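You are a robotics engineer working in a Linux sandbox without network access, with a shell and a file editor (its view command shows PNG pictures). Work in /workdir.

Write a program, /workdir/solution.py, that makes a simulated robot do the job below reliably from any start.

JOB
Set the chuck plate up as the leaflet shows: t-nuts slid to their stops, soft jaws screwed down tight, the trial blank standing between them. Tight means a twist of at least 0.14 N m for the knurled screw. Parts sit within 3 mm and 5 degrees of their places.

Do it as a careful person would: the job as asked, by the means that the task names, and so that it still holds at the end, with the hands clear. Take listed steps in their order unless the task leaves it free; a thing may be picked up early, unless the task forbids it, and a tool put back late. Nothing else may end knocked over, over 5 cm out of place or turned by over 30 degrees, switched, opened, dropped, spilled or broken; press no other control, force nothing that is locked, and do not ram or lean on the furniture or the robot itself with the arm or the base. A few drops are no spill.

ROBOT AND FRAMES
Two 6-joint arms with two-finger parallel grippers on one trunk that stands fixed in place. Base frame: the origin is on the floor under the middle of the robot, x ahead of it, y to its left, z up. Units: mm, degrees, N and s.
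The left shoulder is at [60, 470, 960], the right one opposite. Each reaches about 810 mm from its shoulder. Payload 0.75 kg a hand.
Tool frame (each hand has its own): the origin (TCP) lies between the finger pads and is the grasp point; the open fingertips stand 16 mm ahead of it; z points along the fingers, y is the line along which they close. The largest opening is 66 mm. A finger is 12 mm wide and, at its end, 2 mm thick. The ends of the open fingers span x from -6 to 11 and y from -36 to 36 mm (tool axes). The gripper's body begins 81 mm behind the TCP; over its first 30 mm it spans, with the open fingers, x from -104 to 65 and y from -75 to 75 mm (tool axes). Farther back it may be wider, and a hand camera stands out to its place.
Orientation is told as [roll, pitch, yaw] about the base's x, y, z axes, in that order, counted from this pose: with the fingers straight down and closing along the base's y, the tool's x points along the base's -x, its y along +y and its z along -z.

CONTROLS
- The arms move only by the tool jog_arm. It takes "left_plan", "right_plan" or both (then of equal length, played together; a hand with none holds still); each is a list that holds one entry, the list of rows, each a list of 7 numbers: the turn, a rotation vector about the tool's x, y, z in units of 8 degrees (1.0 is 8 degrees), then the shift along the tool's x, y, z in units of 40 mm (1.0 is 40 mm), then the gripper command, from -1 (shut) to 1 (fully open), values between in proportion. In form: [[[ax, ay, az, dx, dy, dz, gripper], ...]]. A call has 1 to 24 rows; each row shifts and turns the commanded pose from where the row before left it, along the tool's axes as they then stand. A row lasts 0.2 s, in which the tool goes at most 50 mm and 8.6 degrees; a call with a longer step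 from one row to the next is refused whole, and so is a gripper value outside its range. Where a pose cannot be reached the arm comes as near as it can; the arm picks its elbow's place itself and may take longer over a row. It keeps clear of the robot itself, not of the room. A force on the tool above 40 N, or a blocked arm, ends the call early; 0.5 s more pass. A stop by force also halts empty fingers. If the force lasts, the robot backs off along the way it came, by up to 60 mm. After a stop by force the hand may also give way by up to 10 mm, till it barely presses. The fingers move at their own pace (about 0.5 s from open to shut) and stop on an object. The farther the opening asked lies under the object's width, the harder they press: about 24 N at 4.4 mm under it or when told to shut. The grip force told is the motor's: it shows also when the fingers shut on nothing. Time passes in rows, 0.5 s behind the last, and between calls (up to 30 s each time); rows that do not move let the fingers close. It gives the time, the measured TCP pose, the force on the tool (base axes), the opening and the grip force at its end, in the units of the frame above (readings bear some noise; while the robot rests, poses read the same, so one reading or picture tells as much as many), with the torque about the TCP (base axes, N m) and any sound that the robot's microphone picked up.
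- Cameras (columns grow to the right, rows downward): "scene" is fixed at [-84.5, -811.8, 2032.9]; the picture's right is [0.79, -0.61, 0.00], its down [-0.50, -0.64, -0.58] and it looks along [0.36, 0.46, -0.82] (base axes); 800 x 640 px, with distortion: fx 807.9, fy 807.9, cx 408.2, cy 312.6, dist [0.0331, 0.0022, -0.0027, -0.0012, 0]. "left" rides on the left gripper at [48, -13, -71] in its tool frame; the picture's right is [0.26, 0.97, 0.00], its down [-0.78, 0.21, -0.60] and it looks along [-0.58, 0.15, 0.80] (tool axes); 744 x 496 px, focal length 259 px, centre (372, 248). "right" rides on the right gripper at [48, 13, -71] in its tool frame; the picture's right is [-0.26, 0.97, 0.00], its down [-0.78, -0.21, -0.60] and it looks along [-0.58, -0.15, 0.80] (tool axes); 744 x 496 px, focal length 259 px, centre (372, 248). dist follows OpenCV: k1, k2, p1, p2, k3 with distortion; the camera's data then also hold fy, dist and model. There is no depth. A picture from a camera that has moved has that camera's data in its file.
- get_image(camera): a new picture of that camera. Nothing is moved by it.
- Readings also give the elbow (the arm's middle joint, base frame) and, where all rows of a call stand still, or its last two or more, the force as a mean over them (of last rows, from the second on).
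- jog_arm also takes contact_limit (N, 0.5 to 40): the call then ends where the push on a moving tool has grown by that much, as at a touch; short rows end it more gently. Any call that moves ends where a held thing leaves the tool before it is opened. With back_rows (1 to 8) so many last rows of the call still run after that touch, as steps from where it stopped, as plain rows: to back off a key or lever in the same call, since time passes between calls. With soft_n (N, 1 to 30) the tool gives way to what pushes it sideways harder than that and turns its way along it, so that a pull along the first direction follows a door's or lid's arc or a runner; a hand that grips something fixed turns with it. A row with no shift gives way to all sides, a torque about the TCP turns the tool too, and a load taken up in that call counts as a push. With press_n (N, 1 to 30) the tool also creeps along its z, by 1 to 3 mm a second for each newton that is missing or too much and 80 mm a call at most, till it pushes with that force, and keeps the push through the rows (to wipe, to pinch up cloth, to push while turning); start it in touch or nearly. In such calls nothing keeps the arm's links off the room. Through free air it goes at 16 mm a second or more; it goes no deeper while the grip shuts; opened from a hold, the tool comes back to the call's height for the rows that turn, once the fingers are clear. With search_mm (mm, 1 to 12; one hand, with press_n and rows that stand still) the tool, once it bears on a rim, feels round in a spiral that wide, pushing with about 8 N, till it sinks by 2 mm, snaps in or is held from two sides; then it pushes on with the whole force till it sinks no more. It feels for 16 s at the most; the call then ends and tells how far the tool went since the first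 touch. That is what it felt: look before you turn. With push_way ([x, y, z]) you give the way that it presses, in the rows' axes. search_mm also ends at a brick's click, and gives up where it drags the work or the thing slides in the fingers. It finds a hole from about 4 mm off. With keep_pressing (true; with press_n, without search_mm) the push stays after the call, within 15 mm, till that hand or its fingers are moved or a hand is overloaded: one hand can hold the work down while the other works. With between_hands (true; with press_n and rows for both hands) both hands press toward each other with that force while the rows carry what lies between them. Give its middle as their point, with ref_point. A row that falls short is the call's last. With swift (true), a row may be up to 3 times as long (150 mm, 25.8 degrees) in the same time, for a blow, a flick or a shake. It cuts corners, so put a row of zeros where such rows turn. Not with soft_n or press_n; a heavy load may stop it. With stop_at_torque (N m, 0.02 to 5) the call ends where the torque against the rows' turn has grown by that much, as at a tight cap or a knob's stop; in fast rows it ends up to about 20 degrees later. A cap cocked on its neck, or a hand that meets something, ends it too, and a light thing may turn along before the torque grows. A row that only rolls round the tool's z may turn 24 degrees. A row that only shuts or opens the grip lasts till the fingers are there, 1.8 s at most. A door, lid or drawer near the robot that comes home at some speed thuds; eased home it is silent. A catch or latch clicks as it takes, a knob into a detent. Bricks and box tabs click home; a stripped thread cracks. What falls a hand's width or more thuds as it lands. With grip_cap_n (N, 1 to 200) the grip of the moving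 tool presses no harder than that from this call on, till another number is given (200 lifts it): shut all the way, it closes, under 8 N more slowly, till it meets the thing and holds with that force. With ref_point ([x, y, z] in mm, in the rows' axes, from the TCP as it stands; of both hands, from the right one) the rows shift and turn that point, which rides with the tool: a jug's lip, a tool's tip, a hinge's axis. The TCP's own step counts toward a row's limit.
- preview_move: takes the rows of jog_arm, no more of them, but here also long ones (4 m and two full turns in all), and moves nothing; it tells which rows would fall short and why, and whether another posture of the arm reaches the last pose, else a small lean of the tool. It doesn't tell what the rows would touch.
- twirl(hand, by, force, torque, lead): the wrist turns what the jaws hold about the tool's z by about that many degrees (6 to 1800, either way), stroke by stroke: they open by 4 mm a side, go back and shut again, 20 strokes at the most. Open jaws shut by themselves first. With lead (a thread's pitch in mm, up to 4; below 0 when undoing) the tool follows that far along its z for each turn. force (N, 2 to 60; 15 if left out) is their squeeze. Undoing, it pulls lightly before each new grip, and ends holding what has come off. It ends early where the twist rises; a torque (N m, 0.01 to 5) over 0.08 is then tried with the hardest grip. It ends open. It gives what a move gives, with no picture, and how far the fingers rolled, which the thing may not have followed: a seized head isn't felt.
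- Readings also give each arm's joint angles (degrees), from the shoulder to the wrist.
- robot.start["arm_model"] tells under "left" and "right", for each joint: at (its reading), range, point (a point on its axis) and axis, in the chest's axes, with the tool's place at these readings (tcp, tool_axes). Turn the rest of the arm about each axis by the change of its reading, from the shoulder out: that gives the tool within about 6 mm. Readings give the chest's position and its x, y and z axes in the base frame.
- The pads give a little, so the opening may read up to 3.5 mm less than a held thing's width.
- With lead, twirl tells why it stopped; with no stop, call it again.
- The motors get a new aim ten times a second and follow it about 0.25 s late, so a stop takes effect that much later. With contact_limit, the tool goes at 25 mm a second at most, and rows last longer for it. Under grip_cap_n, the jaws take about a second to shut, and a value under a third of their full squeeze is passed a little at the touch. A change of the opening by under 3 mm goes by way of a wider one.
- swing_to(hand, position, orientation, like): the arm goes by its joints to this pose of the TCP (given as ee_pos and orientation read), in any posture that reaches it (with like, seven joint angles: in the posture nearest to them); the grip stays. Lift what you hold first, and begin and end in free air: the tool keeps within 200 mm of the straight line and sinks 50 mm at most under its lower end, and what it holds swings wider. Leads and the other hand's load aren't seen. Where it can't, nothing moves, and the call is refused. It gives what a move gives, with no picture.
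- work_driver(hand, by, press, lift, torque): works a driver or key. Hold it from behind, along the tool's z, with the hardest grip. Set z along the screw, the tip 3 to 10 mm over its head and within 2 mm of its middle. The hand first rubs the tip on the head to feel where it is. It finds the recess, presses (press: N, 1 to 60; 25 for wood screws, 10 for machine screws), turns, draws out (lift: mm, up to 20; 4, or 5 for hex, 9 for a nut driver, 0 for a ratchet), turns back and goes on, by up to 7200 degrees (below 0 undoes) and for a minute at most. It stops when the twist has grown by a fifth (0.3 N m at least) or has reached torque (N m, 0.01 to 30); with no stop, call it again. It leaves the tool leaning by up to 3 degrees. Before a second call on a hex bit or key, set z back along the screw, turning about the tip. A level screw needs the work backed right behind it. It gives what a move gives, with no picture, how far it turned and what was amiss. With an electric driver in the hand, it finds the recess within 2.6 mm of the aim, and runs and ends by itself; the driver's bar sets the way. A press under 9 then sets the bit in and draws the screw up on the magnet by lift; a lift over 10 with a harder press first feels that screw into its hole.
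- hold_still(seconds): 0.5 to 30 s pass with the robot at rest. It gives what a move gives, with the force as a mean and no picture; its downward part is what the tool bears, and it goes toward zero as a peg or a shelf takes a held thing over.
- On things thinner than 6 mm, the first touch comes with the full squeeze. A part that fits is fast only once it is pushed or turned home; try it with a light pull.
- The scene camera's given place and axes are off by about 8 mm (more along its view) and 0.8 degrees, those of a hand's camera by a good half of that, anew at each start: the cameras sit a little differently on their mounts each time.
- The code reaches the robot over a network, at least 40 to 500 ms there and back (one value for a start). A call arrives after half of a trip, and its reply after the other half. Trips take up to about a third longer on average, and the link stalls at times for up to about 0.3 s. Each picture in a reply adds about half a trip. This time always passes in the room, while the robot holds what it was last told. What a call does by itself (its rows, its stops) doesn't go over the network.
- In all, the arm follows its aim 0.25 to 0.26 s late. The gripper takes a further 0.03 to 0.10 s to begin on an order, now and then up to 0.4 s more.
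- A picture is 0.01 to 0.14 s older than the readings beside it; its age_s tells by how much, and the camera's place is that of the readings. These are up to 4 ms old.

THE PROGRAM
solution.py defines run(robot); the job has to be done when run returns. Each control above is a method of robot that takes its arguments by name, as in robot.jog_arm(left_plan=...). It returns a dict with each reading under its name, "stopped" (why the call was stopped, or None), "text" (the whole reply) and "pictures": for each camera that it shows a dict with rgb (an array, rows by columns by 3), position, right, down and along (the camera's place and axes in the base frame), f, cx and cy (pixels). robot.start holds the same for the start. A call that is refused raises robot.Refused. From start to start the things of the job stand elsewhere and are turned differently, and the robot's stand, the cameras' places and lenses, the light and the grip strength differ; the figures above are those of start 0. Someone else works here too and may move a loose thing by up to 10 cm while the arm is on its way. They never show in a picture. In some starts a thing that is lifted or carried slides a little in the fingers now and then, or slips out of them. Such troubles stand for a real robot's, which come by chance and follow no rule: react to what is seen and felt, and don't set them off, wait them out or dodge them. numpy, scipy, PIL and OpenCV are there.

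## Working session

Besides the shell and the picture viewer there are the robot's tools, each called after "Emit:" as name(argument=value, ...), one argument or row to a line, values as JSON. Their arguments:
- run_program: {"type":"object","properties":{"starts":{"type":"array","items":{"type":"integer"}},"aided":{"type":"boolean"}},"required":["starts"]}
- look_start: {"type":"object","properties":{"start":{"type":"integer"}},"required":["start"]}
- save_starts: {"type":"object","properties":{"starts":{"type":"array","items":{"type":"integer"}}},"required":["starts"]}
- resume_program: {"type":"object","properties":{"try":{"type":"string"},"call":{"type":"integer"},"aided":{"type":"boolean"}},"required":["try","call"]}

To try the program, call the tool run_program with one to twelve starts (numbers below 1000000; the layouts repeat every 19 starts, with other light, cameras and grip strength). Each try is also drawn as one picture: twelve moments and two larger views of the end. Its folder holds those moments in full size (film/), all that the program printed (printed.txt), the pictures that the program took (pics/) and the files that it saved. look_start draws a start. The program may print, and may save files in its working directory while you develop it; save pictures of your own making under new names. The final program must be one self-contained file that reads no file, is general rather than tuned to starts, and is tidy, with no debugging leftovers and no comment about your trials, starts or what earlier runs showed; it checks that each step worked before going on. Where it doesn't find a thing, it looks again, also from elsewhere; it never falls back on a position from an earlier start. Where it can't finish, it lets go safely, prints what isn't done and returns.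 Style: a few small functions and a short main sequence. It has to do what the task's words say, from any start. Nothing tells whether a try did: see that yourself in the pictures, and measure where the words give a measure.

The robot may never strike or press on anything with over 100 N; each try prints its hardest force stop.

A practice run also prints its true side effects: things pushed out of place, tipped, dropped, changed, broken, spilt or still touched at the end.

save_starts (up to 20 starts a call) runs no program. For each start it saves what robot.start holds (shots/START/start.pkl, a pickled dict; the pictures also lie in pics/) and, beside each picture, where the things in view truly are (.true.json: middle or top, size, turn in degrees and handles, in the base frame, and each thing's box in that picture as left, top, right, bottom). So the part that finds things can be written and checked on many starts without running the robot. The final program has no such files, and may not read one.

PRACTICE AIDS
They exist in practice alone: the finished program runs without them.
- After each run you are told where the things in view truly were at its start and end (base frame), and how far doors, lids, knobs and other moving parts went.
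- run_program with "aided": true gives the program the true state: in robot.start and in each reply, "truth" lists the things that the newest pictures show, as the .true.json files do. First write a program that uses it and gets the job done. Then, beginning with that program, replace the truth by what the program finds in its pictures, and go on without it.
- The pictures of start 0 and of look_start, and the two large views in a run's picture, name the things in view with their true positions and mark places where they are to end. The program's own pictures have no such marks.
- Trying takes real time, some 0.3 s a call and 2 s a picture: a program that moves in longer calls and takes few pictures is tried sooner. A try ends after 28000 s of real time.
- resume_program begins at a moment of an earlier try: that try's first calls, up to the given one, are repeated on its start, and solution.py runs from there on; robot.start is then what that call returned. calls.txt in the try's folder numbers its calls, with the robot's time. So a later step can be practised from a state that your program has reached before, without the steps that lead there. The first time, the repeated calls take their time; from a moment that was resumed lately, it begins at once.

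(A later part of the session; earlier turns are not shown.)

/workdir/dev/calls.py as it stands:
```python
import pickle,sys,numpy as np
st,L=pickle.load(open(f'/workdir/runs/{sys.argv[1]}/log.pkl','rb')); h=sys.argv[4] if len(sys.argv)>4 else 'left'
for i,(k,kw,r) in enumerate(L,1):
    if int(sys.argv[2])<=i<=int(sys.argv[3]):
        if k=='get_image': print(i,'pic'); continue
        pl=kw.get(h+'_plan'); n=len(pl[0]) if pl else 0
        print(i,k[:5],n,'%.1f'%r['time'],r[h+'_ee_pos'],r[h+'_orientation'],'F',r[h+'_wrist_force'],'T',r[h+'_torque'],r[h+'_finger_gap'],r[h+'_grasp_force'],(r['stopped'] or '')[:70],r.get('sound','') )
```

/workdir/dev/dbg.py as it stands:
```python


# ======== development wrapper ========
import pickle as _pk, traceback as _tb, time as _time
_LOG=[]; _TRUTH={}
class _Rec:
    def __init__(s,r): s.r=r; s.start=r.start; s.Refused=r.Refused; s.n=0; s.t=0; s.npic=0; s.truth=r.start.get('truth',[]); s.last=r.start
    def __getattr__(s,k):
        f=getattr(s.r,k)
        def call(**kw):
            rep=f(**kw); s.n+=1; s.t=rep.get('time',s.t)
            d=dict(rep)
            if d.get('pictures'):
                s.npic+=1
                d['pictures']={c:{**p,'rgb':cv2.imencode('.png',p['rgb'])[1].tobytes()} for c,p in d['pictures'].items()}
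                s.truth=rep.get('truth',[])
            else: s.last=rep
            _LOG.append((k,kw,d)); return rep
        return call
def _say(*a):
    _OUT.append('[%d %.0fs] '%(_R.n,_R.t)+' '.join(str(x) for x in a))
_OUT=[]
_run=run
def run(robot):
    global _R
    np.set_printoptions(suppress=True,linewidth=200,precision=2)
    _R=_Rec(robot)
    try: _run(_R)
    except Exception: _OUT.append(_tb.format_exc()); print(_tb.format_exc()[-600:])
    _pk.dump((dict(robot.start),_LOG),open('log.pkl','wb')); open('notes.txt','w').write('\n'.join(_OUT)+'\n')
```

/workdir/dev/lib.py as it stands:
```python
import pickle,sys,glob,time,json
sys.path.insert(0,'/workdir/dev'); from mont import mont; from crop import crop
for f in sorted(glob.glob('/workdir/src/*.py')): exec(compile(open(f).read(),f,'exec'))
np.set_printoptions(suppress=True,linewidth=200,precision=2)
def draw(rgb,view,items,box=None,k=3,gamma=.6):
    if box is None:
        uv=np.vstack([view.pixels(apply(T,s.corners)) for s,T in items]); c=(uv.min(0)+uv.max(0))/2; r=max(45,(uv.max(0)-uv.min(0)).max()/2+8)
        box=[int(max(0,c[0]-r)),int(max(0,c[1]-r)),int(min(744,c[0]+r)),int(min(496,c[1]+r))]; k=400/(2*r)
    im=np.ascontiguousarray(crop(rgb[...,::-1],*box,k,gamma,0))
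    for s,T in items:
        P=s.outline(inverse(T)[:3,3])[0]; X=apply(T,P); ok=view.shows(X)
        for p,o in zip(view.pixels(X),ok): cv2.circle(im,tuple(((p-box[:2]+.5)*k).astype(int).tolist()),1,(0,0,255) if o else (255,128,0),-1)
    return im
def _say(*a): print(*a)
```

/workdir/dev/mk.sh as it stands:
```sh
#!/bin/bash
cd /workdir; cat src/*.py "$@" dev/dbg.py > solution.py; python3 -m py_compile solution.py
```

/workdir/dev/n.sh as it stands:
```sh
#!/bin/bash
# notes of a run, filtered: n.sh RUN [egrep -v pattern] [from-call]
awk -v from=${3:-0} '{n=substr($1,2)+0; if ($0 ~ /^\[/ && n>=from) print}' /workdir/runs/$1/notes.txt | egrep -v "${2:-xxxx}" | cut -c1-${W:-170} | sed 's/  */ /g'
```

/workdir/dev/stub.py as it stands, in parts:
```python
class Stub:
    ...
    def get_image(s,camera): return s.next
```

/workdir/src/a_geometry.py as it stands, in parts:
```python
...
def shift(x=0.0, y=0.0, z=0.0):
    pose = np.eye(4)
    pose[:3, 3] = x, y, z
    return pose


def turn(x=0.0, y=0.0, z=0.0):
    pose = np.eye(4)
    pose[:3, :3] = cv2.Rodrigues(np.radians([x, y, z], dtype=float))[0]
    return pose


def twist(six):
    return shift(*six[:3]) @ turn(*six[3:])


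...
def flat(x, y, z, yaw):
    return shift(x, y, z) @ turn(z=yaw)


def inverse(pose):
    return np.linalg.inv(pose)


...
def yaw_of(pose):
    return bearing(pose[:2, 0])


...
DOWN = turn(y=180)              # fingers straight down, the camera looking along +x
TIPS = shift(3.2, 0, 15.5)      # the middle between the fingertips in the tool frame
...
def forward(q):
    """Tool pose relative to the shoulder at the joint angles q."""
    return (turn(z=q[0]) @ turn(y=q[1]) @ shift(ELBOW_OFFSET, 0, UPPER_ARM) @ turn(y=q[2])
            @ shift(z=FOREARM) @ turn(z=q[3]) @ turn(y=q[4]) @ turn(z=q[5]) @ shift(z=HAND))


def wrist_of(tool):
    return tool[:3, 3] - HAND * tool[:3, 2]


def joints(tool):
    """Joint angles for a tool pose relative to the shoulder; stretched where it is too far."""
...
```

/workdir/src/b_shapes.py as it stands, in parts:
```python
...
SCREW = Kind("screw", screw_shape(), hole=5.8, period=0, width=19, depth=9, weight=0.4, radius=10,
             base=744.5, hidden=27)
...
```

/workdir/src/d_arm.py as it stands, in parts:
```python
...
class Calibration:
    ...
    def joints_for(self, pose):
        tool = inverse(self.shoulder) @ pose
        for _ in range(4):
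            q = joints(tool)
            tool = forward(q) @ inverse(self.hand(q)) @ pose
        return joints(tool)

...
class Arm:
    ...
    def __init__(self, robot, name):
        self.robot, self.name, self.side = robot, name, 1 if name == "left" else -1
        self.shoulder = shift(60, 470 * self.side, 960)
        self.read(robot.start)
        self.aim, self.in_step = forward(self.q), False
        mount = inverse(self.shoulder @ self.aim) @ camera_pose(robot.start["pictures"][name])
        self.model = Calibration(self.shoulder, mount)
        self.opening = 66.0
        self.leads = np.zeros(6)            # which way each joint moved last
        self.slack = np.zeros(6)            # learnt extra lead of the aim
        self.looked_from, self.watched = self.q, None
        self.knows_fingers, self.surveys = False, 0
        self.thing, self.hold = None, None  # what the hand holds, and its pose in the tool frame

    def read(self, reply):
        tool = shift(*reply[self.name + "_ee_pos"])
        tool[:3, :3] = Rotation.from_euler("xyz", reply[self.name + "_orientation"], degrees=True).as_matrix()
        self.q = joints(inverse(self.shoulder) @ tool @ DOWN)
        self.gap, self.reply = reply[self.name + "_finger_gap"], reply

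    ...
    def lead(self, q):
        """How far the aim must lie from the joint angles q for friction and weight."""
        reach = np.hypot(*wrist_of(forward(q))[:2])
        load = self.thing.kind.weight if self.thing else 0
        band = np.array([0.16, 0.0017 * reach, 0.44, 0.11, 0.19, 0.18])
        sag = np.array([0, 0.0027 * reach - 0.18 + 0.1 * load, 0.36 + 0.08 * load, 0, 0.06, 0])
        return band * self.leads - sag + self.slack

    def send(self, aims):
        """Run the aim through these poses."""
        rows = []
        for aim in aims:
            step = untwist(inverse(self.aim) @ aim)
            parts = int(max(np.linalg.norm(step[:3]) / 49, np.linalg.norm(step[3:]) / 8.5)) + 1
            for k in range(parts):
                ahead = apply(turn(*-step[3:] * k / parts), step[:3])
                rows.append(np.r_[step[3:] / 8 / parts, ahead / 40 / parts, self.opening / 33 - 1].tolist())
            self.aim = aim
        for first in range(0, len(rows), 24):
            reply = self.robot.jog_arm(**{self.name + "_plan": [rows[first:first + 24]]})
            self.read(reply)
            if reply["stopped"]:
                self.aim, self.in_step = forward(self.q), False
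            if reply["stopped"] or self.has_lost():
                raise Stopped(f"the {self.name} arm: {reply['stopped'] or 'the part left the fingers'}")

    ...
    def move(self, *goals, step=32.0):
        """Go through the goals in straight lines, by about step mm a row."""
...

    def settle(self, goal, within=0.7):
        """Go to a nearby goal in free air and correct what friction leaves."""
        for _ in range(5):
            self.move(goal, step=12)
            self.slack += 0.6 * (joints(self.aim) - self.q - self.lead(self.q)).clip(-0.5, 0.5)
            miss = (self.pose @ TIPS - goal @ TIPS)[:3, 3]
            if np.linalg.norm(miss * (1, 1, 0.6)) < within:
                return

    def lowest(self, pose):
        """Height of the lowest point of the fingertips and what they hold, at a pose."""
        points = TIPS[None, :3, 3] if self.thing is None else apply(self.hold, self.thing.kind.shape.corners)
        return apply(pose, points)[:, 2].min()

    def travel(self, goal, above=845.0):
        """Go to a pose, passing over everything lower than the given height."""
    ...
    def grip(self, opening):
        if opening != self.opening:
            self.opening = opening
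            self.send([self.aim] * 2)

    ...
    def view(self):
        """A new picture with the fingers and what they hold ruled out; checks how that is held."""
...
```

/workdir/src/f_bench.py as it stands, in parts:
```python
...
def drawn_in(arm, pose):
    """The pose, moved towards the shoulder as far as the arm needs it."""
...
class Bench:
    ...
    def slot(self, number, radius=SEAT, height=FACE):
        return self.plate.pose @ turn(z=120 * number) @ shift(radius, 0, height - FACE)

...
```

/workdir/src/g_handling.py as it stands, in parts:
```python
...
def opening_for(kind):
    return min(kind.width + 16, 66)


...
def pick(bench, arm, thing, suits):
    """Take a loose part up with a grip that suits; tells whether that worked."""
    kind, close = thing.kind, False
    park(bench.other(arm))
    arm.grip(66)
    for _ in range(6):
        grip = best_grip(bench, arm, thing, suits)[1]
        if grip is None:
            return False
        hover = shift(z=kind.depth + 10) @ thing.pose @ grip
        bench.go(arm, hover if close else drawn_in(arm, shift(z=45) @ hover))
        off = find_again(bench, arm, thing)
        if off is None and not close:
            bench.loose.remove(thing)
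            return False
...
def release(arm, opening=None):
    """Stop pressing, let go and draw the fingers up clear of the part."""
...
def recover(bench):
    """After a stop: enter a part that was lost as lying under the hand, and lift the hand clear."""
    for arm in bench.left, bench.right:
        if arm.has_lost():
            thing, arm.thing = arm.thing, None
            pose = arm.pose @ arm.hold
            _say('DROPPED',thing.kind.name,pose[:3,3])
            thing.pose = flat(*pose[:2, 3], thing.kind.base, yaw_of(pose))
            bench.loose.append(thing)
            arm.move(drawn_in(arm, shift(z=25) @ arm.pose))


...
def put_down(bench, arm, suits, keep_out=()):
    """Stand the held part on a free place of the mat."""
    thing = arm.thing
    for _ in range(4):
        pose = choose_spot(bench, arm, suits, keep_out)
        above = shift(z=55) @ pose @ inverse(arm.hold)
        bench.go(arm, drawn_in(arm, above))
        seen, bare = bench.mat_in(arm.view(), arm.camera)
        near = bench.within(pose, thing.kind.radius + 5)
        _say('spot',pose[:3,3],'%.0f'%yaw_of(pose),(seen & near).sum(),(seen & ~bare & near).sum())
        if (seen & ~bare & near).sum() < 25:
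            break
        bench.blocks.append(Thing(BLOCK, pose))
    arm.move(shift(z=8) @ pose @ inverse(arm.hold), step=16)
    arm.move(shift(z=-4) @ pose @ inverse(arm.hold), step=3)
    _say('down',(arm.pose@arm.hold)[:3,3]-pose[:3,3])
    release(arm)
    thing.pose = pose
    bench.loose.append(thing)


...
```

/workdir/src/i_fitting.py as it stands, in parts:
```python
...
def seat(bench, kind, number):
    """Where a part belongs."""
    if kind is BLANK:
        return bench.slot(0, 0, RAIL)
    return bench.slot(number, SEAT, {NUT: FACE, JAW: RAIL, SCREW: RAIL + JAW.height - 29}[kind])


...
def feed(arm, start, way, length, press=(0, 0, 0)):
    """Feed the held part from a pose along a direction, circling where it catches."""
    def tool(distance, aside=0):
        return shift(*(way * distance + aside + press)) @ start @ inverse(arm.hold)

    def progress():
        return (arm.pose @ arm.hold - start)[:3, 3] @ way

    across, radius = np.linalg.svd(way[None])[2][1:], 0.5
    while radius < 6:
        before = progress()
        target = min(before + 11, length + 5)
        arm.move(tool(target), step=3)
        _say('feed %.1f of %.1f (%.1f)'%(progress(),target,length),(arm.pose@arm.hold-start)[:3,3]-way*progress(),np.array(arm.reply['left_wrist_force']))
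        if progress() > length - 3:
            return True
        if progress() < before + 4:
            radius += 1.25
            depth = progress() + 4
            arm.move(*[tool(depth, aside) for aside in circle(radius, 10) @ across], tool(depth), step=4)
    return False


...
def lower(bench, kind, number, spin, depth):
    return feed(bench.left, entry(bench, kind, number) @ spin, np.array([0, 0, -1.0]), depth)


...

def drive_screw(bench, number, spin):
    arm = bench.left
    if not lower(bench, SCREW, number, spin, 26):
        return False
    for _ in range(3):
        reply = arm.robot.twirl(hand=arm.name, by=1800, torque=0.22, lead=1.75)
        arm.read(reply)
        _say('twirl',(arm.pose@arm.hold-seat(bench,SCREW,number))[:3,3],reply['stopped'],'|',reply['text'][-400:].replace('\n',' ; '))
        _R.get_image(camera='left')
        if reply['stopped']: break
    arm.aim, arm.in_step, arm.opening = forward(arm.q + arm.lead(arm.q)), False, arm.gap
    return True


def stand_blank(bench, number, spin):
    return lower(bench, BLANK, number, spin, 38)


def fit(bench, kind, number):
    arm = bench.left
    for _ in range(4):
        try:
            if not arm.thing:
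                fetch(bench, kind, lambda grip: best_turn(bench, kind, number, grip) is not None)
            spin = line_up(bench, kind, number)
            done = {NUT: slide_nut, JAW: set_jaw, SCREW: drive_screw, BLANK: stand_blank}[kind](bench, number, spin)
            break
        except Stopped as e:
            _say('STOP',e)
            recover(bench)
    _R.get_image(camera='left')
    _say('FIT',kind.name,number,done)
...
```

View /workdir/v/m.jpg

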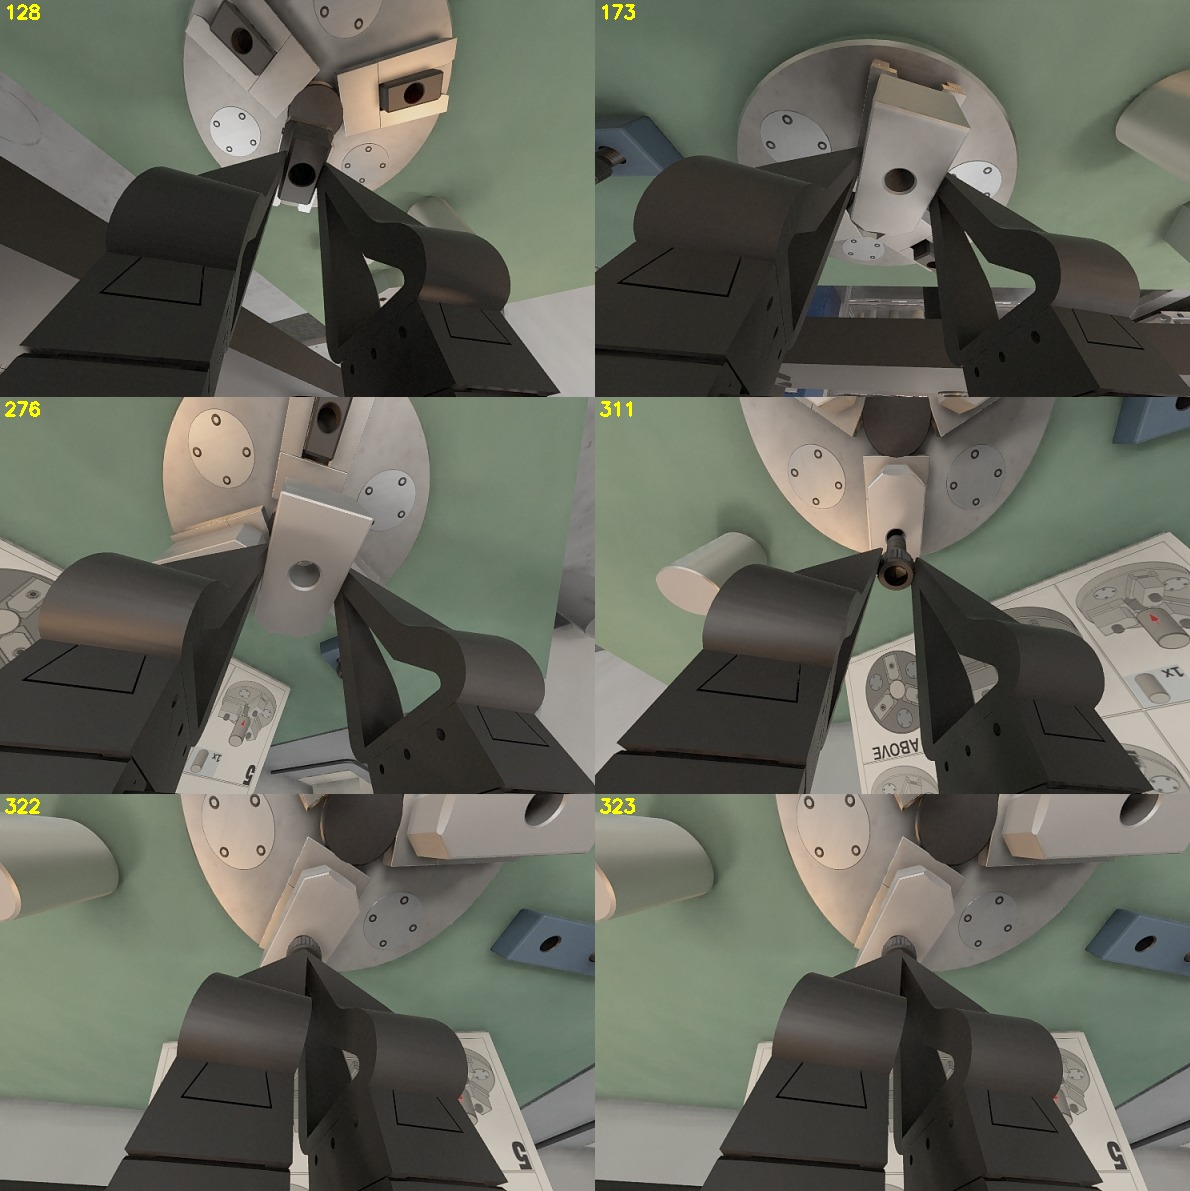

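```bash
cd /workdir && cat > dev/fr3.py <<'E'
from lib import *
def tool(pos,ori,side):
    T=shift(*pos); T[:3,:3]=Rotation.from_euler('xyz',ori,degrees=True).as_matrix(); return inverse(shift(60,470*side,960))@T@DOWN
def rows(run,h):
    side=1 if h=='left' else -1
    st,L=pickle.load(open(f'/workdir/runs/{run}/log.pkl','rb')); aim=None; q=None; out=[]
    for i,(k,kw,r) in enumerate(L,1):
        if k=='get_image': continue
        q0=q; q=joints(tool(r[h+'_ee_pos'],r[h+'_orientation'],side))
        if k=='swing_to' and kw['hand']==h: aim=tool(kw['position'],kw['orientation'],side)
        elif k=='jog_arm' and kw.get(h+'_plan') and aim is not None:
            A=[aim]
            for w in kw[h+'_plan'][0]: aim=aim@twist(np.r_[np.array(w[3:6])*40,np.array(w[:3])*8]); A.append(aim)
            if r['stopped']: aim=None; continue
            n=len(A)-1
            out.append(dict(i=i,q0=q0,q=q,aim=joints(aim),aim0=joints(A[0]),n=n,gap=r[h+'_finger_gap'],gf=r[h+'_grasp_force'],F=np.array(r[h+'_wrist_force']),d=np.linalg.norm((forward(q)-forward(q0))[:3,3])))
        elif k=='twirl': aim=None
    return out
if __name__=='__main__':
  for run in sys.argv[1:]:
    R=rows(run,'left')
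    for name,sel in (('fast',lambda o:o['d']/o['n']>12),('mid',lambda o:4<o['d']/o['n']<=12),('slow',lambda o:o['d']/o['n']<=4)):
      for load,ls in (('empty/light',lambda o:not(o['gf']>10 and o['gap']>30)),('jaw',lambda o:o['gf']>10 and o['gap']>30)):
        s=''
        for j in range(6):
            for sg in (1,-1):
                v=[o['aim'][j]-o['q'][j]+(0.0027*np.hypot(*wrist_of(forward(o['q']))[:2])-.18 if j==1 else 0) for o in R if sel(o) and ls(o) and sg*(o['q'][j]-o['q0'][j])>.1]
                s+=' %5.2f±%.2f'%(np.median(v),1.48*np.median(abs(v-np.median(v)))) if len(v)>2 else '     -     '
            s+=' |'
        print('%-5s%-4s'%(name,load[:3]),s)
E
cd dev && python3 fr3.py 013_start22 013_start16
```

```text
fast emp   -0.06±0.14 -0.12±0.16 |  0.69±0.24 -0.67±0.22 |  0.14±0.35 -1.08±0.24 |  0.06±0.19  0.11±0.11 |  0.16±0.20 -0.29±0.35 | -0.11±0.21 -0.23±0.38 |
fast jaw   -0.08±0.05     -      |     -      -1.16±0.22 |  0.18±0.21 -0.91±0.50 |     -          -      | -0.02±0.28     -      |  0.01±0.10 -0.40±0.01 |
mid  emp    0.01±0.13 -0.25±0.08 |  0.65±0.27 -0.92±0.14 |  0.06±0.26 -0.75±0.32 |  0.13±0.23  0.10±0.17 | -0.02±0.20 -0.25±0.13 | -0.06±0.30 -0.20±0.20 |
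mid  jaw    0.01±0.12     -      |  0.63±0.24 -1.35±0.17 |  0.15±0.22     -      |     -      -0.13±0.11 |  0.09±0.09 -0.47±0.20 | -0.00±0.33     -      |
slow emp    0.05±0.11 -0.23±0.11 |  0.65±0.21 -1.17±0.35 |  0.04±0.25 -0.66±0.32 |  0.01±0.16  0.06±0.16 | -0.03±0.22 -0.29±0.33 | -0.05±0.16 -0.14±0.24 |
slow jaw    0.02±0.24     -      |  0.70±0.21 -1.21±0.14 |  0.08±0.56 -1.05±0.21 |  0.12±0.09  0.02±0.16 | -0.28±0.46 -0.44±0.34 | -0.23±0.39 -0.19±0.38 |
fast emp    0.21±0.17 -0.04±0.08 |  0.66±0.30 -0.53±0.35 |  0.06±0.27 -0.79±0.41 | -0.04±0.22 -0.09±0.03 |  0.10±0.26 -0.42±0.20 |  0.17±0.12  0.02±0.46 |
fast jaw       -          -      |     -          -      |     -          -      |     -          -      |     -          -      |     -          -      |
mid  emp       -      -0.06±0.21 |  0.60±0.03 -0.84±0.21 |     -      -0.56±0.35 |  0.08±0.31  0.13±0.09 | -0.01±0.25 -0.50±0.23 |  0.00±0.18 -0.17±0.43 |
mid  jaw       -          -      |     -          -      |     -          -      |     -          -      |     -          -      |     -          -      |
slow emp    0.12±0.05 -0.30±0.14 |  0.71±0.10 -1.14±0.43 |  0.21±0.65 -0.99±0.62 | -0.05±0.21 -0.09±0.03 | -0.12±0.10 -0.42±0.49 |  0.04±0.11 -0.21±0.17 |
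slow jaw       -          -      |     -          -      |     -          -      |     -          -      |     -          -      |     -          -      |
```

```bash
cd /workdir/dev && cat > fr4.py <<'E'
from fr3 import *
st,L=pickle.load(open('/workdir/runs/013_start22/log.pkl','rb'))
D=[];P=[]
for i,(k,kw,r) in enumerate(L,1):
    if k=='get_image': continue
    q=joints(tool(r['left_ee_pos'],r['left_orientation'],1)); J=np.array(r['left_joint angles'])
    D.append(np.r_[q,J])
D=np.array(D); print(D[60:64])
q=D[:,:6]; J=D[:,[6,7,9,10,11,12]]*(-1,1,1,1,1,1)
for j in range(6):
    c=np.polyfit(J[:,j],q[:,j],1); print(j,c,(q[:,j]-np.polyval(c,J[:,j])).std())
R=rows('013_start22','left')
for o in R:
    if 277<=o['i']<=283 or 312<=o['i']<=319 or 129<=o['i']<=135: print(o['i'],o['n'],'dq',(o['q']-o['q0']).round(2),'aim-q',(o['aim']-o['q']).round(2),'daim',(o['aim']-o['aim0']).round(2))
E
python3 fr4.py
```

```text
[[-17.5   17.17 131.47   1.54  31.28  12.08  17.5   17.2    0.   131.5   -1.7   31.3  -12.  ]
 [-17.5   16.93 131.25   1.6   31.94  12.05  17.5   16.9    0.   131.2   -1.6   32.   -12.  ]
 [-17.63  16.89 131.54   1.64  31.28  11.76  17.6   16.9    0.   131.6   -1.7   31.2  -11.8 ]
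 [-17.77  16.8  131.67   1.8   31.12  11.39  17.8   16.8    0.   131.7   -1.7   31.1  -11.5 ]]
0 [1.   0.02] 0.03717788138242968
1 [ 1. -0.] 0.05073716556856596
2 [ 1.   -0.02] 0.069723780401425
3 [-1.01 -0.02] 0.0564402708963368
4 [ 1.   -0.06] 0.069981296064012
5 [-1.   -0.04] 0.056472484305344704
129 5 dq [-13.36   3.12   0.02   0.28  -3.08 -13.23] aim-q [-0.28 -0.66 -0.72  0.03 -0.59 -0.62] daim [-13.34   2.87   0.6    0.12  -3.97 -13.68]
130 2 dq [-0.03  2.01  1.22 -0.02 -3.64 -0.1 ] aim-q [-0.26 -0.46  0.04  0.04 -0.25 -0.51] daim [-0.01  2.21  1.98 -0.01 -3.3   0.01]
131 3 dq [-0.01  1.37  0.51  0.03 -1.88 -0.06] aim-q [-0.26 -0.45 -0.    0.01 -0.22 -0.45] daim [-0.01  1.39  0.46 -0.01 -1.85  0.  ]
132 2 dq [-0.14  0.08  0.08  0.12 -0.13 -0.8 ] aim-q [-0.15 -2.22 -0.09 -0.06 -0.17  0.11] daim [-0.03 -1.7  -0.01  0.05 -0.07 -0.24]
133 2 dq [ 0.11 -0.12 -0.44 -0.2   0.22  0.92] aim-q [ 0.11 -2.18 -0.58 -0.1  -0.38 -0.21] daim [ 0.37 -0.07 -0.93 -0.24  0.    0.6 ]
134 2 dq [ 0.05 -0.1   0.62  0.23 -0.39 -0.37] aim-q [ 0.05 -2.07 -0.11 -0.01 -0.13 -0.49] daim [-0.01  0.    1.09  0.32 -0.13 -0.66]
135 2 dq [-0.12  0.16 -0.26 -0.05  0.41 -0.6 ] aim-q [-0.19 -0.5  -0.89 -0.22 -0.06  0.02] daim [-0.36  1.73 -1.04 -0.26  0.48 -0.09]
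277 3 dq [-6.58 -0.53  0.53  0.24 -0.04 -6.57] aim-q [-0.17 -2.34  0.18  0.23 -0.48 -0.36] daim [-6.64 -0.7   0.8   0.3  -0.16 -6.53]
278 2 dq [ 0.14  0.97  1.57 -0.07 -2.84 -0.1 ] aim-q [ 0.01 -0.22 -0.36  0.07 -0.09 -0.25] daim [ 0.32  3.09  1.03 -0.22 -2.45  0.01]
279 3 dq [-0.03  1.17  0.96  0.03 -2.13 -0.1 ] aim-q [ 0.03 -0.13 -0.63  0.04  0.08 -0.14] daim [-0.    1.26  0.7  -0.   -1.96  0.01]
280 2 dq [-0.    0.33 -0.38 -0.12  0.44  0.16] aim-q [ 0.08 -0.25 -1.25  0.07  0.13  0.13] daim [ 0.05  0.21 -1.01 -0.09  0.49  0.43]
281 2 dq [ 0.1   0.26  0.17 -0.11 -0.13  0.04] aim-q [ 0.02 -0.5  -0.44  0.16 -0.27 -0.29] daim [ 0.05  0.01  0.98 -0.02 -0.53 -0.38]
282 2 dq [-0.01 -0.07  0.    0.23 -0.13 -0.01] aim-q [ 0.01 -2.23 -0.44  0.2  -0.22 -0.33] daim [-0.01 -1.81  0.    0.27 -0.08 -0.05]
283 2 dq [ 0.01 -0.08  0.04 -0.    0.14 -0.18] aim-q [-0.02 -2.25 -0.48 -0.11 -0.36 -0.19] daim [-0.01 -0.1  -0.   -0.31  0.   -0.04]
312 2 dq [ 0.16  0.47 -1.91 -0.25  1.81  0.34] aim-q [ 0.03 -0.8  -0.52 -0.06 -0.18 -0.09] daim [ 0.33  0.21 -1.53 -0.26  1.5   0.01]
313 3 dq [ 0.03  0.55  1.49  0.01 -2.04 -0.02] aim-q [-0.   -0.72  0.38 -0.08 -0.66 -0.06] daim [-0.    0.63  2.39 -0.   -2.53  0.02]
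314 2 dq [-0.03 -0.12  0.49  0.01 -0.46 -0.04] aim-q [-0.31 -2.61  0.01 -0.16 -0.36  0.04] daim [-0.34 -2.02  0.12 -0.07 -0.16  0.06]
315 2 dq [ 0.02 -0.2  -0.53 -0.19  0.51  0.26] aim-q [-0.33 -2.46 -0.51 -0.05 -0.37 -0.13] daim [-0.   -0.05 -1.05 -0.08  0.5   0.08]
316 2 dq [-0.11  0.02  0.75  0.22 -0.85 -0.17] aim-q [-0.23 -0.51 -0.24 -0.01 -0.09 -0.39] daim [-0.01  1.97  1.02  0.25 -0.57 -0.43]
317 2 dq [ 0.17 -0.08 -0.28 -0.23  0.63  0.22] aim-q [-0.02 -0.37 -1.15 -0.1  -0.04 -0.23] daim [ 0.38  0.06 -1.18 -0.32  0.68  0.39]
318 5 dq [-0.02  0.69  0.7  -0.05 -1.78 -0.65] aim-q [-0.37 -0.4  -0.13  0.22 -0.24 -0.03] daim [-0.37  0.66  1.72  0.26 -1.98 -0.45]
319 5 dq [-0.14  0.89  0.77  0.19 -1.44  0.09] aim-q [-0.23 -0.67 -0.05  0.03 -0.25  0.26] daim [-0.    0.61  0.85 -0.   -1.46  0.37]
```

```bash
cd /workdir && cat > dev/ed.py <<'E'
def sub(p,a,b):
    p='/workdir/src/'+p; s=open(p).read(); assert s.count(a)==1,(p,s.count(a),a); open(p,'w').write(s.replace(a,b))
def between(p,a,b,new):
    p='/workdir/src/'+p; s=open(p).read(); i=s.index(a); j=s.index(b,i+1) if b else len(s); open(p,'w').write(s[:i]+new+s[j:])
E
cd dev && python3 - <<'E'
from ed import *
sub('d_arm.py','def send(self, aims):','def send(self, aims, **options):')
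sub('d_arm.py','[rows[first:first + 24]]})','[rows[first:first + 24]]}, **options)')
sub('d_arm.py','''            parts = int(max(np.linalg.norm(step[:3]) / 49, np.linalg.norm(step[3:]) / 8.5)) + 1
''','''            if np.allclose(step[:5], 0):
                step[:5], parts = 0, int(abs(step[5]) / 23.5) + 1
            else:
                parts = int(max(np.linalg.norm(step[:3]) / 49, np.linalg.norm(step[3:]) / 8.5)) + 1
''')
between('d_arm.py','    def settle(','    def lowest(','''    def roll(self, angle, step=23.0, **options):
        """Turn the tool about its own axis; positive is clockwise from above."""
        rows, self.leads[5] = int(abs(angle) / step) + 1, np.sign(angle)
        self.send([self.aim @ turn(z=angle * (row + 1) / rows) for row in range(rows)], **options)

    def settle(self, goal, within=0.9):
        """Go to a nearby goal in free air and correct what friction leaves."""
        for _ in range(4):
            self.move(goal, step=12)
            lacking = (joints(self.aim) - self.q - self.lead(self.q)).clip(-0.5, 0.5)
            self.slack += 0.15 * lacking[:, None]
            self.slack[range(6), self.leads.astype(int)] += 0.25 * lacking
            miss = (self.pose @ TIPS - goal @ TIPS)[:3, 3]
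            if np.linalg.norm(miss * (1, 1, 0.5)) < within:
                return

''')
sub('d_arm.py','- sag + self.slack\n','- sag + self.slack[range(6), self.leads.astype(int)]\n')
sub('d_arm.py',"self.slack = np.zeros(6)            # learnt extra lead of the aim","self.slack = np.zeros((6, 3))       # learnt extra lead of the aim, by joint and way")
sub('d_arm.py',"band = np.array([0.16, 0.0017 * reach, 0.44, 0.11, 0.19, 0.18])","band = np.array([0.15, 0.0017 * reach, 0.44, 0.05, 0.17, 0.12])")
sub('d_arm.py',"0.36 + 0.08 * load, 0, 0.06, 0]","0.36 + 0.06 * load, 0, 0.12, 0]")
sub('d_arm.py',"- 0.18 + 0.1 * load","- 0.1 + 0.06 * load")
between('i_fitting.py','def drive_screw','def stand_blank','''def drive_screw(bench, number, spin):
    return lower(bench, SCREW, number, spin, 26)


def tighten(bench, number):
    arm, screw, inward = bench.left, seat(bench, SCREW, number), -bench.slot(number)[:3, 0]
    height, stops = screw[2, 3] + SCREW.height - 8 + TIPS[2, 3], 0
    arm.grip(opening_for(SCREW))
    for stroke in range(10):
        arm.roll(-155 - arm.q[5])
        pose = flat(*screw[:2, 3], height, yaw_of(arm.pose @ DOWN)) @ DOWN @ shift(-0.7)
        arm.settle(pose, 1.3)
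        if stroke in (0, 2): _R.get_image(camera='left')
        arm.grip(0)
        gap, t0, p0 = arm.gap, arm.reply['left_torque'][2], (arm.pose - pose)[:3, 3]
        arm.move(shift(*inward * (4 if stroke else 0) + (0, 0, -2)) @ pose)
        try:
            arm.roll(90 if stops else 310, 5 if stops else 23, stop_at_torque=0.25)
        except Stopped as e:
            stops += 1
            _say(e)
        _say('stroke',stroke,'gap',gap,arm.gap,'q5 %.0f'%arm.q[5],'T',t0,arm.reply['left_torque'][2],'F',arm.reply['left_wrist_force'],p0,(arm.pose-pose)[:3,3])
        arm.grip(opening_for(SCREW))
        if stops == 2:
            break
    arm.move(shift(z=30) @ arm.pose, step=10)
    _R.get_image(camera='left')
    _say([(t['centre']) for t in _R.truth if 'screw' in t['name'] or 'jaw' in t['name']])


''')
sub('i_fitting.py','''    release(arm)
    thing.pose = seat''','''    if kind is SCREW and done:
        arm.move(arm.pose); arm.thing=None
        tighten(bench, number)
    else: release(arm)
    thing.pose = seat''')
sub('i_fitting.py','target = min(before + 11, length + 5)','target = min(before + 9, length + 4)')
sub('i_fitting.py','depth = progress() + 4','depth = progress() + 3')
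sub('i_fitting.py','if progress() < before + 4:','if progress() < before + 3:')
sub('i_fitting.py','for _ in range(4):\n        try','for _ in range(6):\n        try')
sub('g_handling.py','''            arm.move(drawn_in(arm, shift(z=25) @ arm.pose))
''','''            for _ in range(3):
                try:
                    arm.move(drawn_in(arm, shift(z=25) @ arm.pose))
                    break
                except Stopped:
                    pass
            arm.grip(66); arm.travel(drawn_in(arm, shift(z=50) @ arm.pose)); arm.view()
            _say([(t['name'],t['centre'],t.get('tilt')) for t in _R.truth if t['name'].endswith(thing.kind.name)])
''')
E
./mk.sh
```

```text
(no output)
```

Emit:
run_program(
  starts=[22,41],
  aided=true,
)

```text
start 22: the program ran to its end; ended at 965 s after 547 calls; force stops 1, the hardest at 49 N; side effects: none; picture: runs/014_start22/film.png
truly, at the start (base frame, mm): bare chuck plate middle [447.0, 160.0, 761.0], turned -17.0 degrees; t-nut middle [341.0, 447.0, 754.0], turned -48.0 degrees; soft jaw middle [395.0, -26.0, 757.0], turned 157.0 degrees; t-nut middle [346.0, 385.0, 754.0], turned -30.0 degrees; soft jaw middle [401.0, -152.0, 757.0], turned -154.0 degrees; t-nut middle [406.0, 391.0, 754.0], turned -9.0 degrees; soft jaw middle [337.0, -276.0, 757.0], turned 145.0 degrees; trial blank middle [506.0, -34.0, 777.0], turned 77.0 degrees; knurled screw middle [491.0, 450.0, 765.0], turned -90.0 degrees; knurled screw middle [491.0, 400.0, 765.0], turned -90.0 degrees; knurled screw middle [492.0, 350.0, 765.0], turned -90.0 degrees; screw holder middle [491.0, 400.0, 751.0], turned -90.0 degrees; leaflet middle [753.0, 219.0, 873.0], turned -76.0 degrees
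truly, at the end (base frame, mm): bare chuck plate middle [441.0, 163.0, 761.0], turned -8.0 degrees; soft jaw middle [501.0, 154.0, 799.0], turned -8.0 degrees; soft jaw middle [418.0, 220.0, 799.0], turned 113.0 degrees; soft jaw middle [403.0, 115.0, 799.0], turned -127.0 degrees; trial blank middle [506.0, -34.0, 777.0], turned 77.0 degrees; knurled screw middle [416.0, 225.0, 807.0], turned -127.0 degrees; knurled screw middle [400.0, 111.0, 807.0], turned -125.0 degrees; knurled screw middle [506.0, 153.0, 807.0], turned -110.0 degrees; screw holder middle [491.0, 400.0, 751.0], turned -90.0 degrees; leaflet middle [753.0, 219.0, 873.0], turned -76.0 degrees
 - arm.q[5])
    ~~~~~~~~^^^^^^^^^^^^^^^^^
  File "solution.py", line 540, in roll
    self.send([self.aim @ turn(z=angle * (row + 1) / rows) for row in range(rows)], **options)
    ~~~~~~~~~^^^^^^^^^^^^^^^^^^^^^^^^^^^^^^^^^^^^^^^^^^^^^^^^^^^^^^^^^^^^^^^^^^^^^^^^^^^^^^^^^
  File "solution.py", line 513, in send
    raise Stopped(f"the {self.name} arm: {reply['stopped'] or 'the part left the fingers'}")
<run_path>.Stopped: the left arm: stopped in row 8 (left hand): the force on the tool passed its limit at 49 N (the readings are from after the stop); the commanded pose is now the measured one

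start 41: the program ran to its end; ended at 881 s after 554 calls; force stops 0; side effects: cj jaw1 is still touched; picture: runs/014_start41/film.png
truly, at the start (base frame, mm): bare chuck plate middle [447.0, 160.0, 761.0], turned -17.0 degrees; t-nut middle [341.0, 447.0, 754.0], turned -48.0 degrees; soft jaw middle [395.0, -26.0, 757.0], turned 157.0 degrees; t-nut middle [347.0, 385.0, 754.0], turned -30.0 degrees; soft jaw middle [401.0, -152.0, 757.0], turned -154.0 degrees; t-nut middle [406.0, 391.0, 754.0], turned -9.0 degrees; soft jaw middle [337.0, -277.0, 757.0], turned 145.0 degrees; trial blank middle [506.0, -34.0, 777.0], turned 77.0 degrees; knurled screw middle [491.0, 450.0, 765.0], turned -90.0 degrees; knurled screw middle [491.0, 400.0, 765.0], turned -90.0 degrees; knurled screw middle [492.0, 350.0, 765.0], turned -90.0 degrees; screw holder middle [491.0, 400.0, 751.0], turned -90.0 degrees; leaflet middle [753.0, 219.0, 873.0], turned -76.0 degrees
truly, at the end (base frame, mm): bare chuck plate middle [447.0, 160.0, 761.0], turned -17.0 degrees; soft jaw middle [505.0, 143.0, 799.0], turned -17.0 degrees; t-nut middle [432.0, 224.0, 780.0], turned -77.0 degrees; soft jaw middle [296.0, 430.0, 945.0], turned -67.0 degrees; soft jaw middle [404.0, 118.0, 799.0], turned -137.0 degrees; trial blank middle [506.0, -34.0, 777.0], turned 77.0 degrees; knurled screw middle [491.0, 233.0, 774.0], turned -110.0 degrees; knurled screw middle [491.0, 400.0, 765.0], turned -90.0 degrees; knurled screw middle [510.0, 141.0, 807.0], turned -120.0 degrees; screw holder middle [491.0, 400.0, 751.0], turned -90.0 degrees; green sensor lead middle [383.0, 755.0, 743.0]; green plug middle [521.0, 731.0, 746.0], turned -90.0 degrees
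Traceback (most recent call last):
  File "solution.py", line 1300, in run
    try: _run(_R)
         ~~~~^^^^
  File "solution.py", line 1270, in run
    fit(bench, kind, number)
    ~~~^^^^^^^^^^^^^^^^^^^^^
  File "solution.py", line 1244, in fit
    fetch(bench, kind, lambda grip: best_turn(bench, kind, number, grip) is not None)
    ~~~~~^^^^^^^^^^^^^^^^^^^^^^^^^^^^^^^^^^^^^^^^^^^^^^^^^^^^^^^^^^^^^^^^^^^^^^^^^^^^
  File "solution.py", line 1076, in fetch
    raise Trouble(f"no {kind.name} could be taken up")
<run_path>.Trouble: no screw could be taken up
```

```bash
cd /workdir && W=230 dev/n.sh 014_start22 'block|found|at grip|gripped|\] gap|hold|feed|plate|spot|down' 280; echo; W=200 dev/n.sh 014_start41 'block|found|at grip|gripped|\] gap|hold|plate|spot|down|stroke|stopped in' 140
```

```text
[291 495s] lined up [ 0.19 0.34 -1.11]
[299 511s] FIT soft jaw 2 True
[321 547s] lined up [ 1.56 -1.47 2.14]
[325 552s] FIT screw 0 True
[333 567s] stroke 0 gap 17.3 17.3 q5 154 T 0.02 0.05 F [-1.1, 0.0, 1.4] [-0.05 -0.15 0.49] [ 1.84 0.19 -1.4 ]
[339 580s] stroke 1 gap 17.3 17.3 q5 155 T 0.03 0.0 F [4.4, -2.0, 0.9] [0.15 0.82 2. ] [-2.07 1.3 0.49]
[346 594s] stroke 2 gap 17.3 17.3 q5 155 T 0.04 0.01 F [10.4, -6.0, -11.5] [ 0.04 0.54 -2.1 ] [-1.07 0.93 -2.51]
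[352 607s] stroke 3 gap 17.3 17.3 q5 155 T -0.02 0.04 F [9.7, -6.2, -2.2] [ 0.25 0.43 -0.29] [-0.57 1.02 -1.32]
[358 621s] the left arm: stopped in row 14 (left hand): the torque grew by the amount asked; the commanded pose is now the measured one
[358 621s] stroke 4 gap 17.3 9.7 q5 120 T 0.04 0.0 F [3.0, -0.7, 4.7] [ 0.44 0.13 -0.19] [10.15 5.39 -0.25]
[367 640s] the left arm: stopped in row 17 (left hand): the torque grew by the amount asked; the commanded pose is now the measured one
[367 640s] stroke 5 gap 17.3 17.3 q5 -84 T 0.01 -0.11 F [-1.3, 0.3, 1.5] [0.76 0.42 2.01] [5.57 6.63 3.06]
[370 644s] [[505.0, 143.0, 799.0], [433.0, 219.0, 799.0], [402.0, 118.0, 799.0], [491.0, 450.0, 765.0], [491.0, 400.0, 765.0], [510.0, 141.0, 807.0], [491.0, 400.0, 751.0]]
[396 683s] lined up [ 0.16 -0.13 0.57]
[400 689s] FIT screw 1 True
[409 705s] stroke 0 gap 17.0 17.0 q5 155 T 0.01 -0.01 F [-2.6, 3.6, 4.1] [-0.16 0.6 0.8 ] [ 0.75 -0.25 -0.86]
[415 719s] stroke 1 gap 17.3 17.3 q5 155 T 0.04 0.05 F [-5.9, 5.6, 7.0] [ 0.39 -0.09 0.76] [ 2.23 -1.07 -0.87]
[422 734s] stroke 2 gap 17.3 17.3 q5 155 T -0.02 0.0 F [-5.8, 4.9, 8.9] [0.52 0.81 1.27] [ 1.13 -0.59 -0.37]
[428 748s] stroke 3 gap 17.3 17.3 q5 155 T 0.05 -0.01 F [-2.9, 2.8, 5.3] [0.5 0.32 0.26] [ 1.52 -0.66 -1.58]
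[434 761s] stroke 4 gap 17.3 17.3 q5 155 T 0.0 0.06 F [-3.5, 5.7, 9.3] [-0.13 0.74 0.23] [ 2.14 -0.29 -1.15]
[440 776s] the left arm: stopped in row 14 (left hand): the torque grew by the amount asked; the commanded pose is now the measured one
[440 776s] stroke 5 gap 17.3 0.0 q5 111 T 0.05 0.02 F [-4.2, 0.1, 0.2] [ 0.08 1.23 -0.16] [-14.86 -11.55 -3.19]
[449 794s] stroke 6 gap 0.0 0.0 q5 -66 T 0.0 -0.01 F [0.0, 0.8, -0.5] [ 2.33 -0.06 2.15] [ 4.2 -5.98 -0.46]
[458 810s] stroke 7 gap 0.0 0.0 q5 -65 T 0.03 0.04 F [-1.3, 0.3, 0.8] [ 0.89 -0.56 2.34] [ 2.67 -6.18 -1.36]
[466 824s] stroke 8 gap 0.0 0.0 q5 -64 T -0.01 -0.02 F [-3.1, 1.1, -1.0] [-2.13 -2.05 -1.05] [ 2.06 -3.73 -1.45]
[474 838s] stroke 9 gap 0.0 0.0 q5 -65 T 0.0 0.02 F [-1.2, 1.0, 0.6] [ 0.59 -0.79 0.86] [ 3.16 -6.54 -2.59]
[477 841s] [[497.0, 156.0, 799.0], [417.0, 226.0, 799.0], [397.0, 122.0, 799.0], [416.0, 231.0, 807.0], [491.0, 400.0, 765.0], [502.0, 155.0, 807.0], [491.0, 400.0, 751.0]]
[505 883s] lined up [ 0.19 0.01 -0.53]
[509 888s] FIT screw 2 True
[518 904s] stroke 0 gap 17.0 17.0 q5 155 T -0.01 -0.03 F [-0.1, 2.2, -0.2] [-0.14 0.51 -1.64] [-0.45 -0.76 -2.86]
[524 917s] stroke 1 gap 17.3 17.3 q5 156 T -0.03 0.02 F [-1.2, -0.1, 7.2] [ 0.17 -0.13 2.27] [0.27 0.01 0.56]
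[532 932s] stroke 2 gap 17.3 17.3 q5 156 T -0.03 0.02 F [0.6, -1.4, 3.8] [ 1.06 -0.58 -0.27] [ 1.7 1. -1.7]
[539 947s] stroke 3 gap 17.3 17.3 q5 156 T 0.03 0.03 F [0.3, -2.0, 5.7] [-0.04 -0.21 0.66] [ 0.98 0.71 -1.13]
[545 960s] the left arm: stopped in row 14 (left hand): the torque grew by the amount asked; the commanded pose is now the measured one
[545 960s] stroke 4 gap 17.0 0.0 q5 142 T 0.01 0.02 F [5.0, -4.0, -1.5] [0.45 1.38 0.75] [13.79 -0.79 0.36]

[140 218s] feed 14.3 of 13.9 (30.6) [-0.06 0.06 -0.05] [ 3.2 -3.2 -2.1]
[141 219s] feed 16.7 of 23.3 (30.6) [ 0.16 -0.17 -0.05] [-4.9 2.6 1.1]
[143 224s] feed 24.3 of 30.7 (30.6) [ 0.23 -0.24 -0.22] [-3.1 2.3 1.2]
[145 229s] feed 29.8 of 34.6 (30.6) [ 0.24 -0.26 -0. ] [-4.5 1.5 0.5]
[146 229s] FIT t-nut 2 True
[165 255s] STOP the left arm: the part left the fingers
[165 255s] DROPPED soft jaw [386.58 -27.98 832.09]
[171 261s] [('soft jaw', [397.0, -26.0, 757.0], 0), ('soft jaw', [401.0, -152.0, 757.0], 0), ('soft jaw', [337.0, -277.0, 757.0], 0)]
[191 288s] lined up [ 0.26 -0.57 -0.29]
[192 290s] feed 4.8 of 9.3 (16.0) [ 0.61 -0.55 0. ] [ 1.9 -0.8 11.2]
[193 292s] feed 4.8 of 13.8 (16.0) [ 1.39 -1. 0. ] [-1. 0.4 13. ]
[195 297s] feed 16.3 of 16.0 (16.0) [-0.72 -1.61 0. ] [ 5.5 -5.6 4.9]
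[197 298s] FIT soft jaw 0 True
[248 371s] lined up [0.37 0.31 0.33]
[249 372s] feed 7.9 of 8.7 (16.0) [ 0.59 -0.38 0. ] [ 1. -0.8 -0.2]
[250 374s] feed 15.9 of 16.9 (16.0) [ 0.81 -0.71 0. ] [1.3 0.7 4.9]
[252 375s] FIT soft jaw 1 True
[303 448s] lined up [-0.23 0.06 0.79]
[304 450s] feed 7.7 of 8.2 (16.0) [-0.78 0.54 0. ] [-0.6 0. -1. ]
[305 451s] feed 16.1 of 16.7 (16.0) [-0.26 -0.31 0. ] [ 0.3 -0.8 2.9]
[307 453s] FIT soft jaw 2 True
[327 483s] lined up [0.54 0.01 0.1 ]
[328 485s] feed 9.2 of 8.9 (26.0) [0.05 1.22 0. ] [1. 0.1 0. ]
[329 486s] feed 18.3 of 18.2 (26.0) [-0.3 0.18 0. ] [0. 0.5 0.4]
[330 488s] feed 26.7 of 27.3 (26.0) [0.54 0.62 0. ] [ 1. -0.1 2.9]
[331 488s] FIT screw 0 True
[405 623s] [[505.0, 143.0, 799.0], [433.0, 219.0, 799.0], [404.0, 118.0, 799.0], [491.0, 450.0, 765.0], [491.0, 400.0, 765.0], [510.0, 141.0, 807.0], [491.0, 400.0, 751.0]]
[433 658s] lined up [0.06 0.18 0.15]
[434 660s] feed 5.0 of 8.9 (26.0) [ 0.6 -1.42 0. ] [-1.4 0.9 13.5]
[435 662s] feed 7.0 of 14.0 (26.0) [ 4.12 -3.37 0. ] [ 0.4 1.1 14.4]
[437 667s] feed 9.0 of 16.2 (26.0) [ 7.2 -4.13 0. ] [ 3.3 -2.2 12.2]
[439 672s] feed 13.5 of 19.4 (26.0) [ 5.23 -5.26 0. ] [ 3.3 -2.9 7.6]
[440 674s] feed 22.4 of 22.5 (26.0) [ 2.02 -2.1 0. ] [ 0.6 -1.6 5. ]
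[441 675s] feed 30.3 of 30.0 (26.0) [ 1.15 -1.58 0. ] [ 1.3 -1. 3.9]
[442 675s] FIT screw 1 True
[513 810s] [[505.0, 143.0, 799.0], [433.0, 219.0, 828.0], [404.0, 118.0, 799.0], [491.0, 233.0, 774.0], [491.0, 400.0, 765.0], [510.0, 141.0, 807.0], [491.0, 400.0, 751.0]]
```

```bash
cd /workdir && python3 dev/calls.py 014_start22 354 359 | cut -c1-170; cat > solution.py <<'E'
import numpy as np
def run(robot):
    def go(rows,**k): return robot.jog_arm(left_plan=[rows],**k)
    def show(r,tag,pic=False):
        s=''
        if pic:
            t=[t for t in robot.get_image(camera='left')['truth'] if t['name']=='knurled screw' and t['centre'][2]>790]
            s=str([(x['centre'],x['yaw']) for x in t])
        print(tag,'q',r['left_joint angles'][6],r['left_ee_pos'],'F',r['left_wrist_force'],'T',r['left_torque'][2],r['left_finger_gap'],r['left_grasp_force'],s)
    r=go([[0,0,0,0,0,0,-1]]); show(r,0,True)
    r=go([[0,0,2.5,0,0,0,-1]]*9); a=180; show(r,a,True)
    for i in range(22):
        r=go([[0,0,0.625,0,0,0,-1]]+[[0,0,0,0,0,0,-1]]); a+=5; show(r,a,i%3==2)
E
```

```text
354 jog_a 14 613.1 [504.2, 140.2, 834.6] [-1.6, -0.7, 116.6] F [2.3, -0.8, -0.7] T [-0.02, 0.02, 0.02] 35.1 0.1  
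355 jog_a 2 614.4 [509.9, 139.3, 835.1] [-1.5, -0.6, 116.5] F [-3.8, 3.1, -0.1] T [0.0, -0.06, 0.01] 35.1 0.0  
356 jog_a 2 615.9 [510.1, 139.2, 835.2] [-1.5, -0.5, 116.6] F [-3.5, 3.0, 0.2] T [-0.03, -0.01, 0.04] 17.3 27.7  
357 jog_a 2 617.1 [509.3, 139.9, 835.6] [-1.8, -0.1, 116.6] F [8.2, -6.5, -1.7] T [0.05, 0.01, -0.05] 17.3 28.4  
358 jog_a 14 621.0 [519.8, 144.3, 835.2] [1.4, 3.3, -156.3] F [3.0, -0.7, 4.7] T [-0.06, -0.02, 0.0] 9.7 28.1 stopped in row 14 (left hand): the torque grew by the amount
359 jog_a 2 622.5 [518.6, 144.4, 836.5] [1.0, 2.9, -156.2] F [0.2, 0.6, 0.1] T [-0.01, -0.05, -0.04] 35.1 0.1  
```

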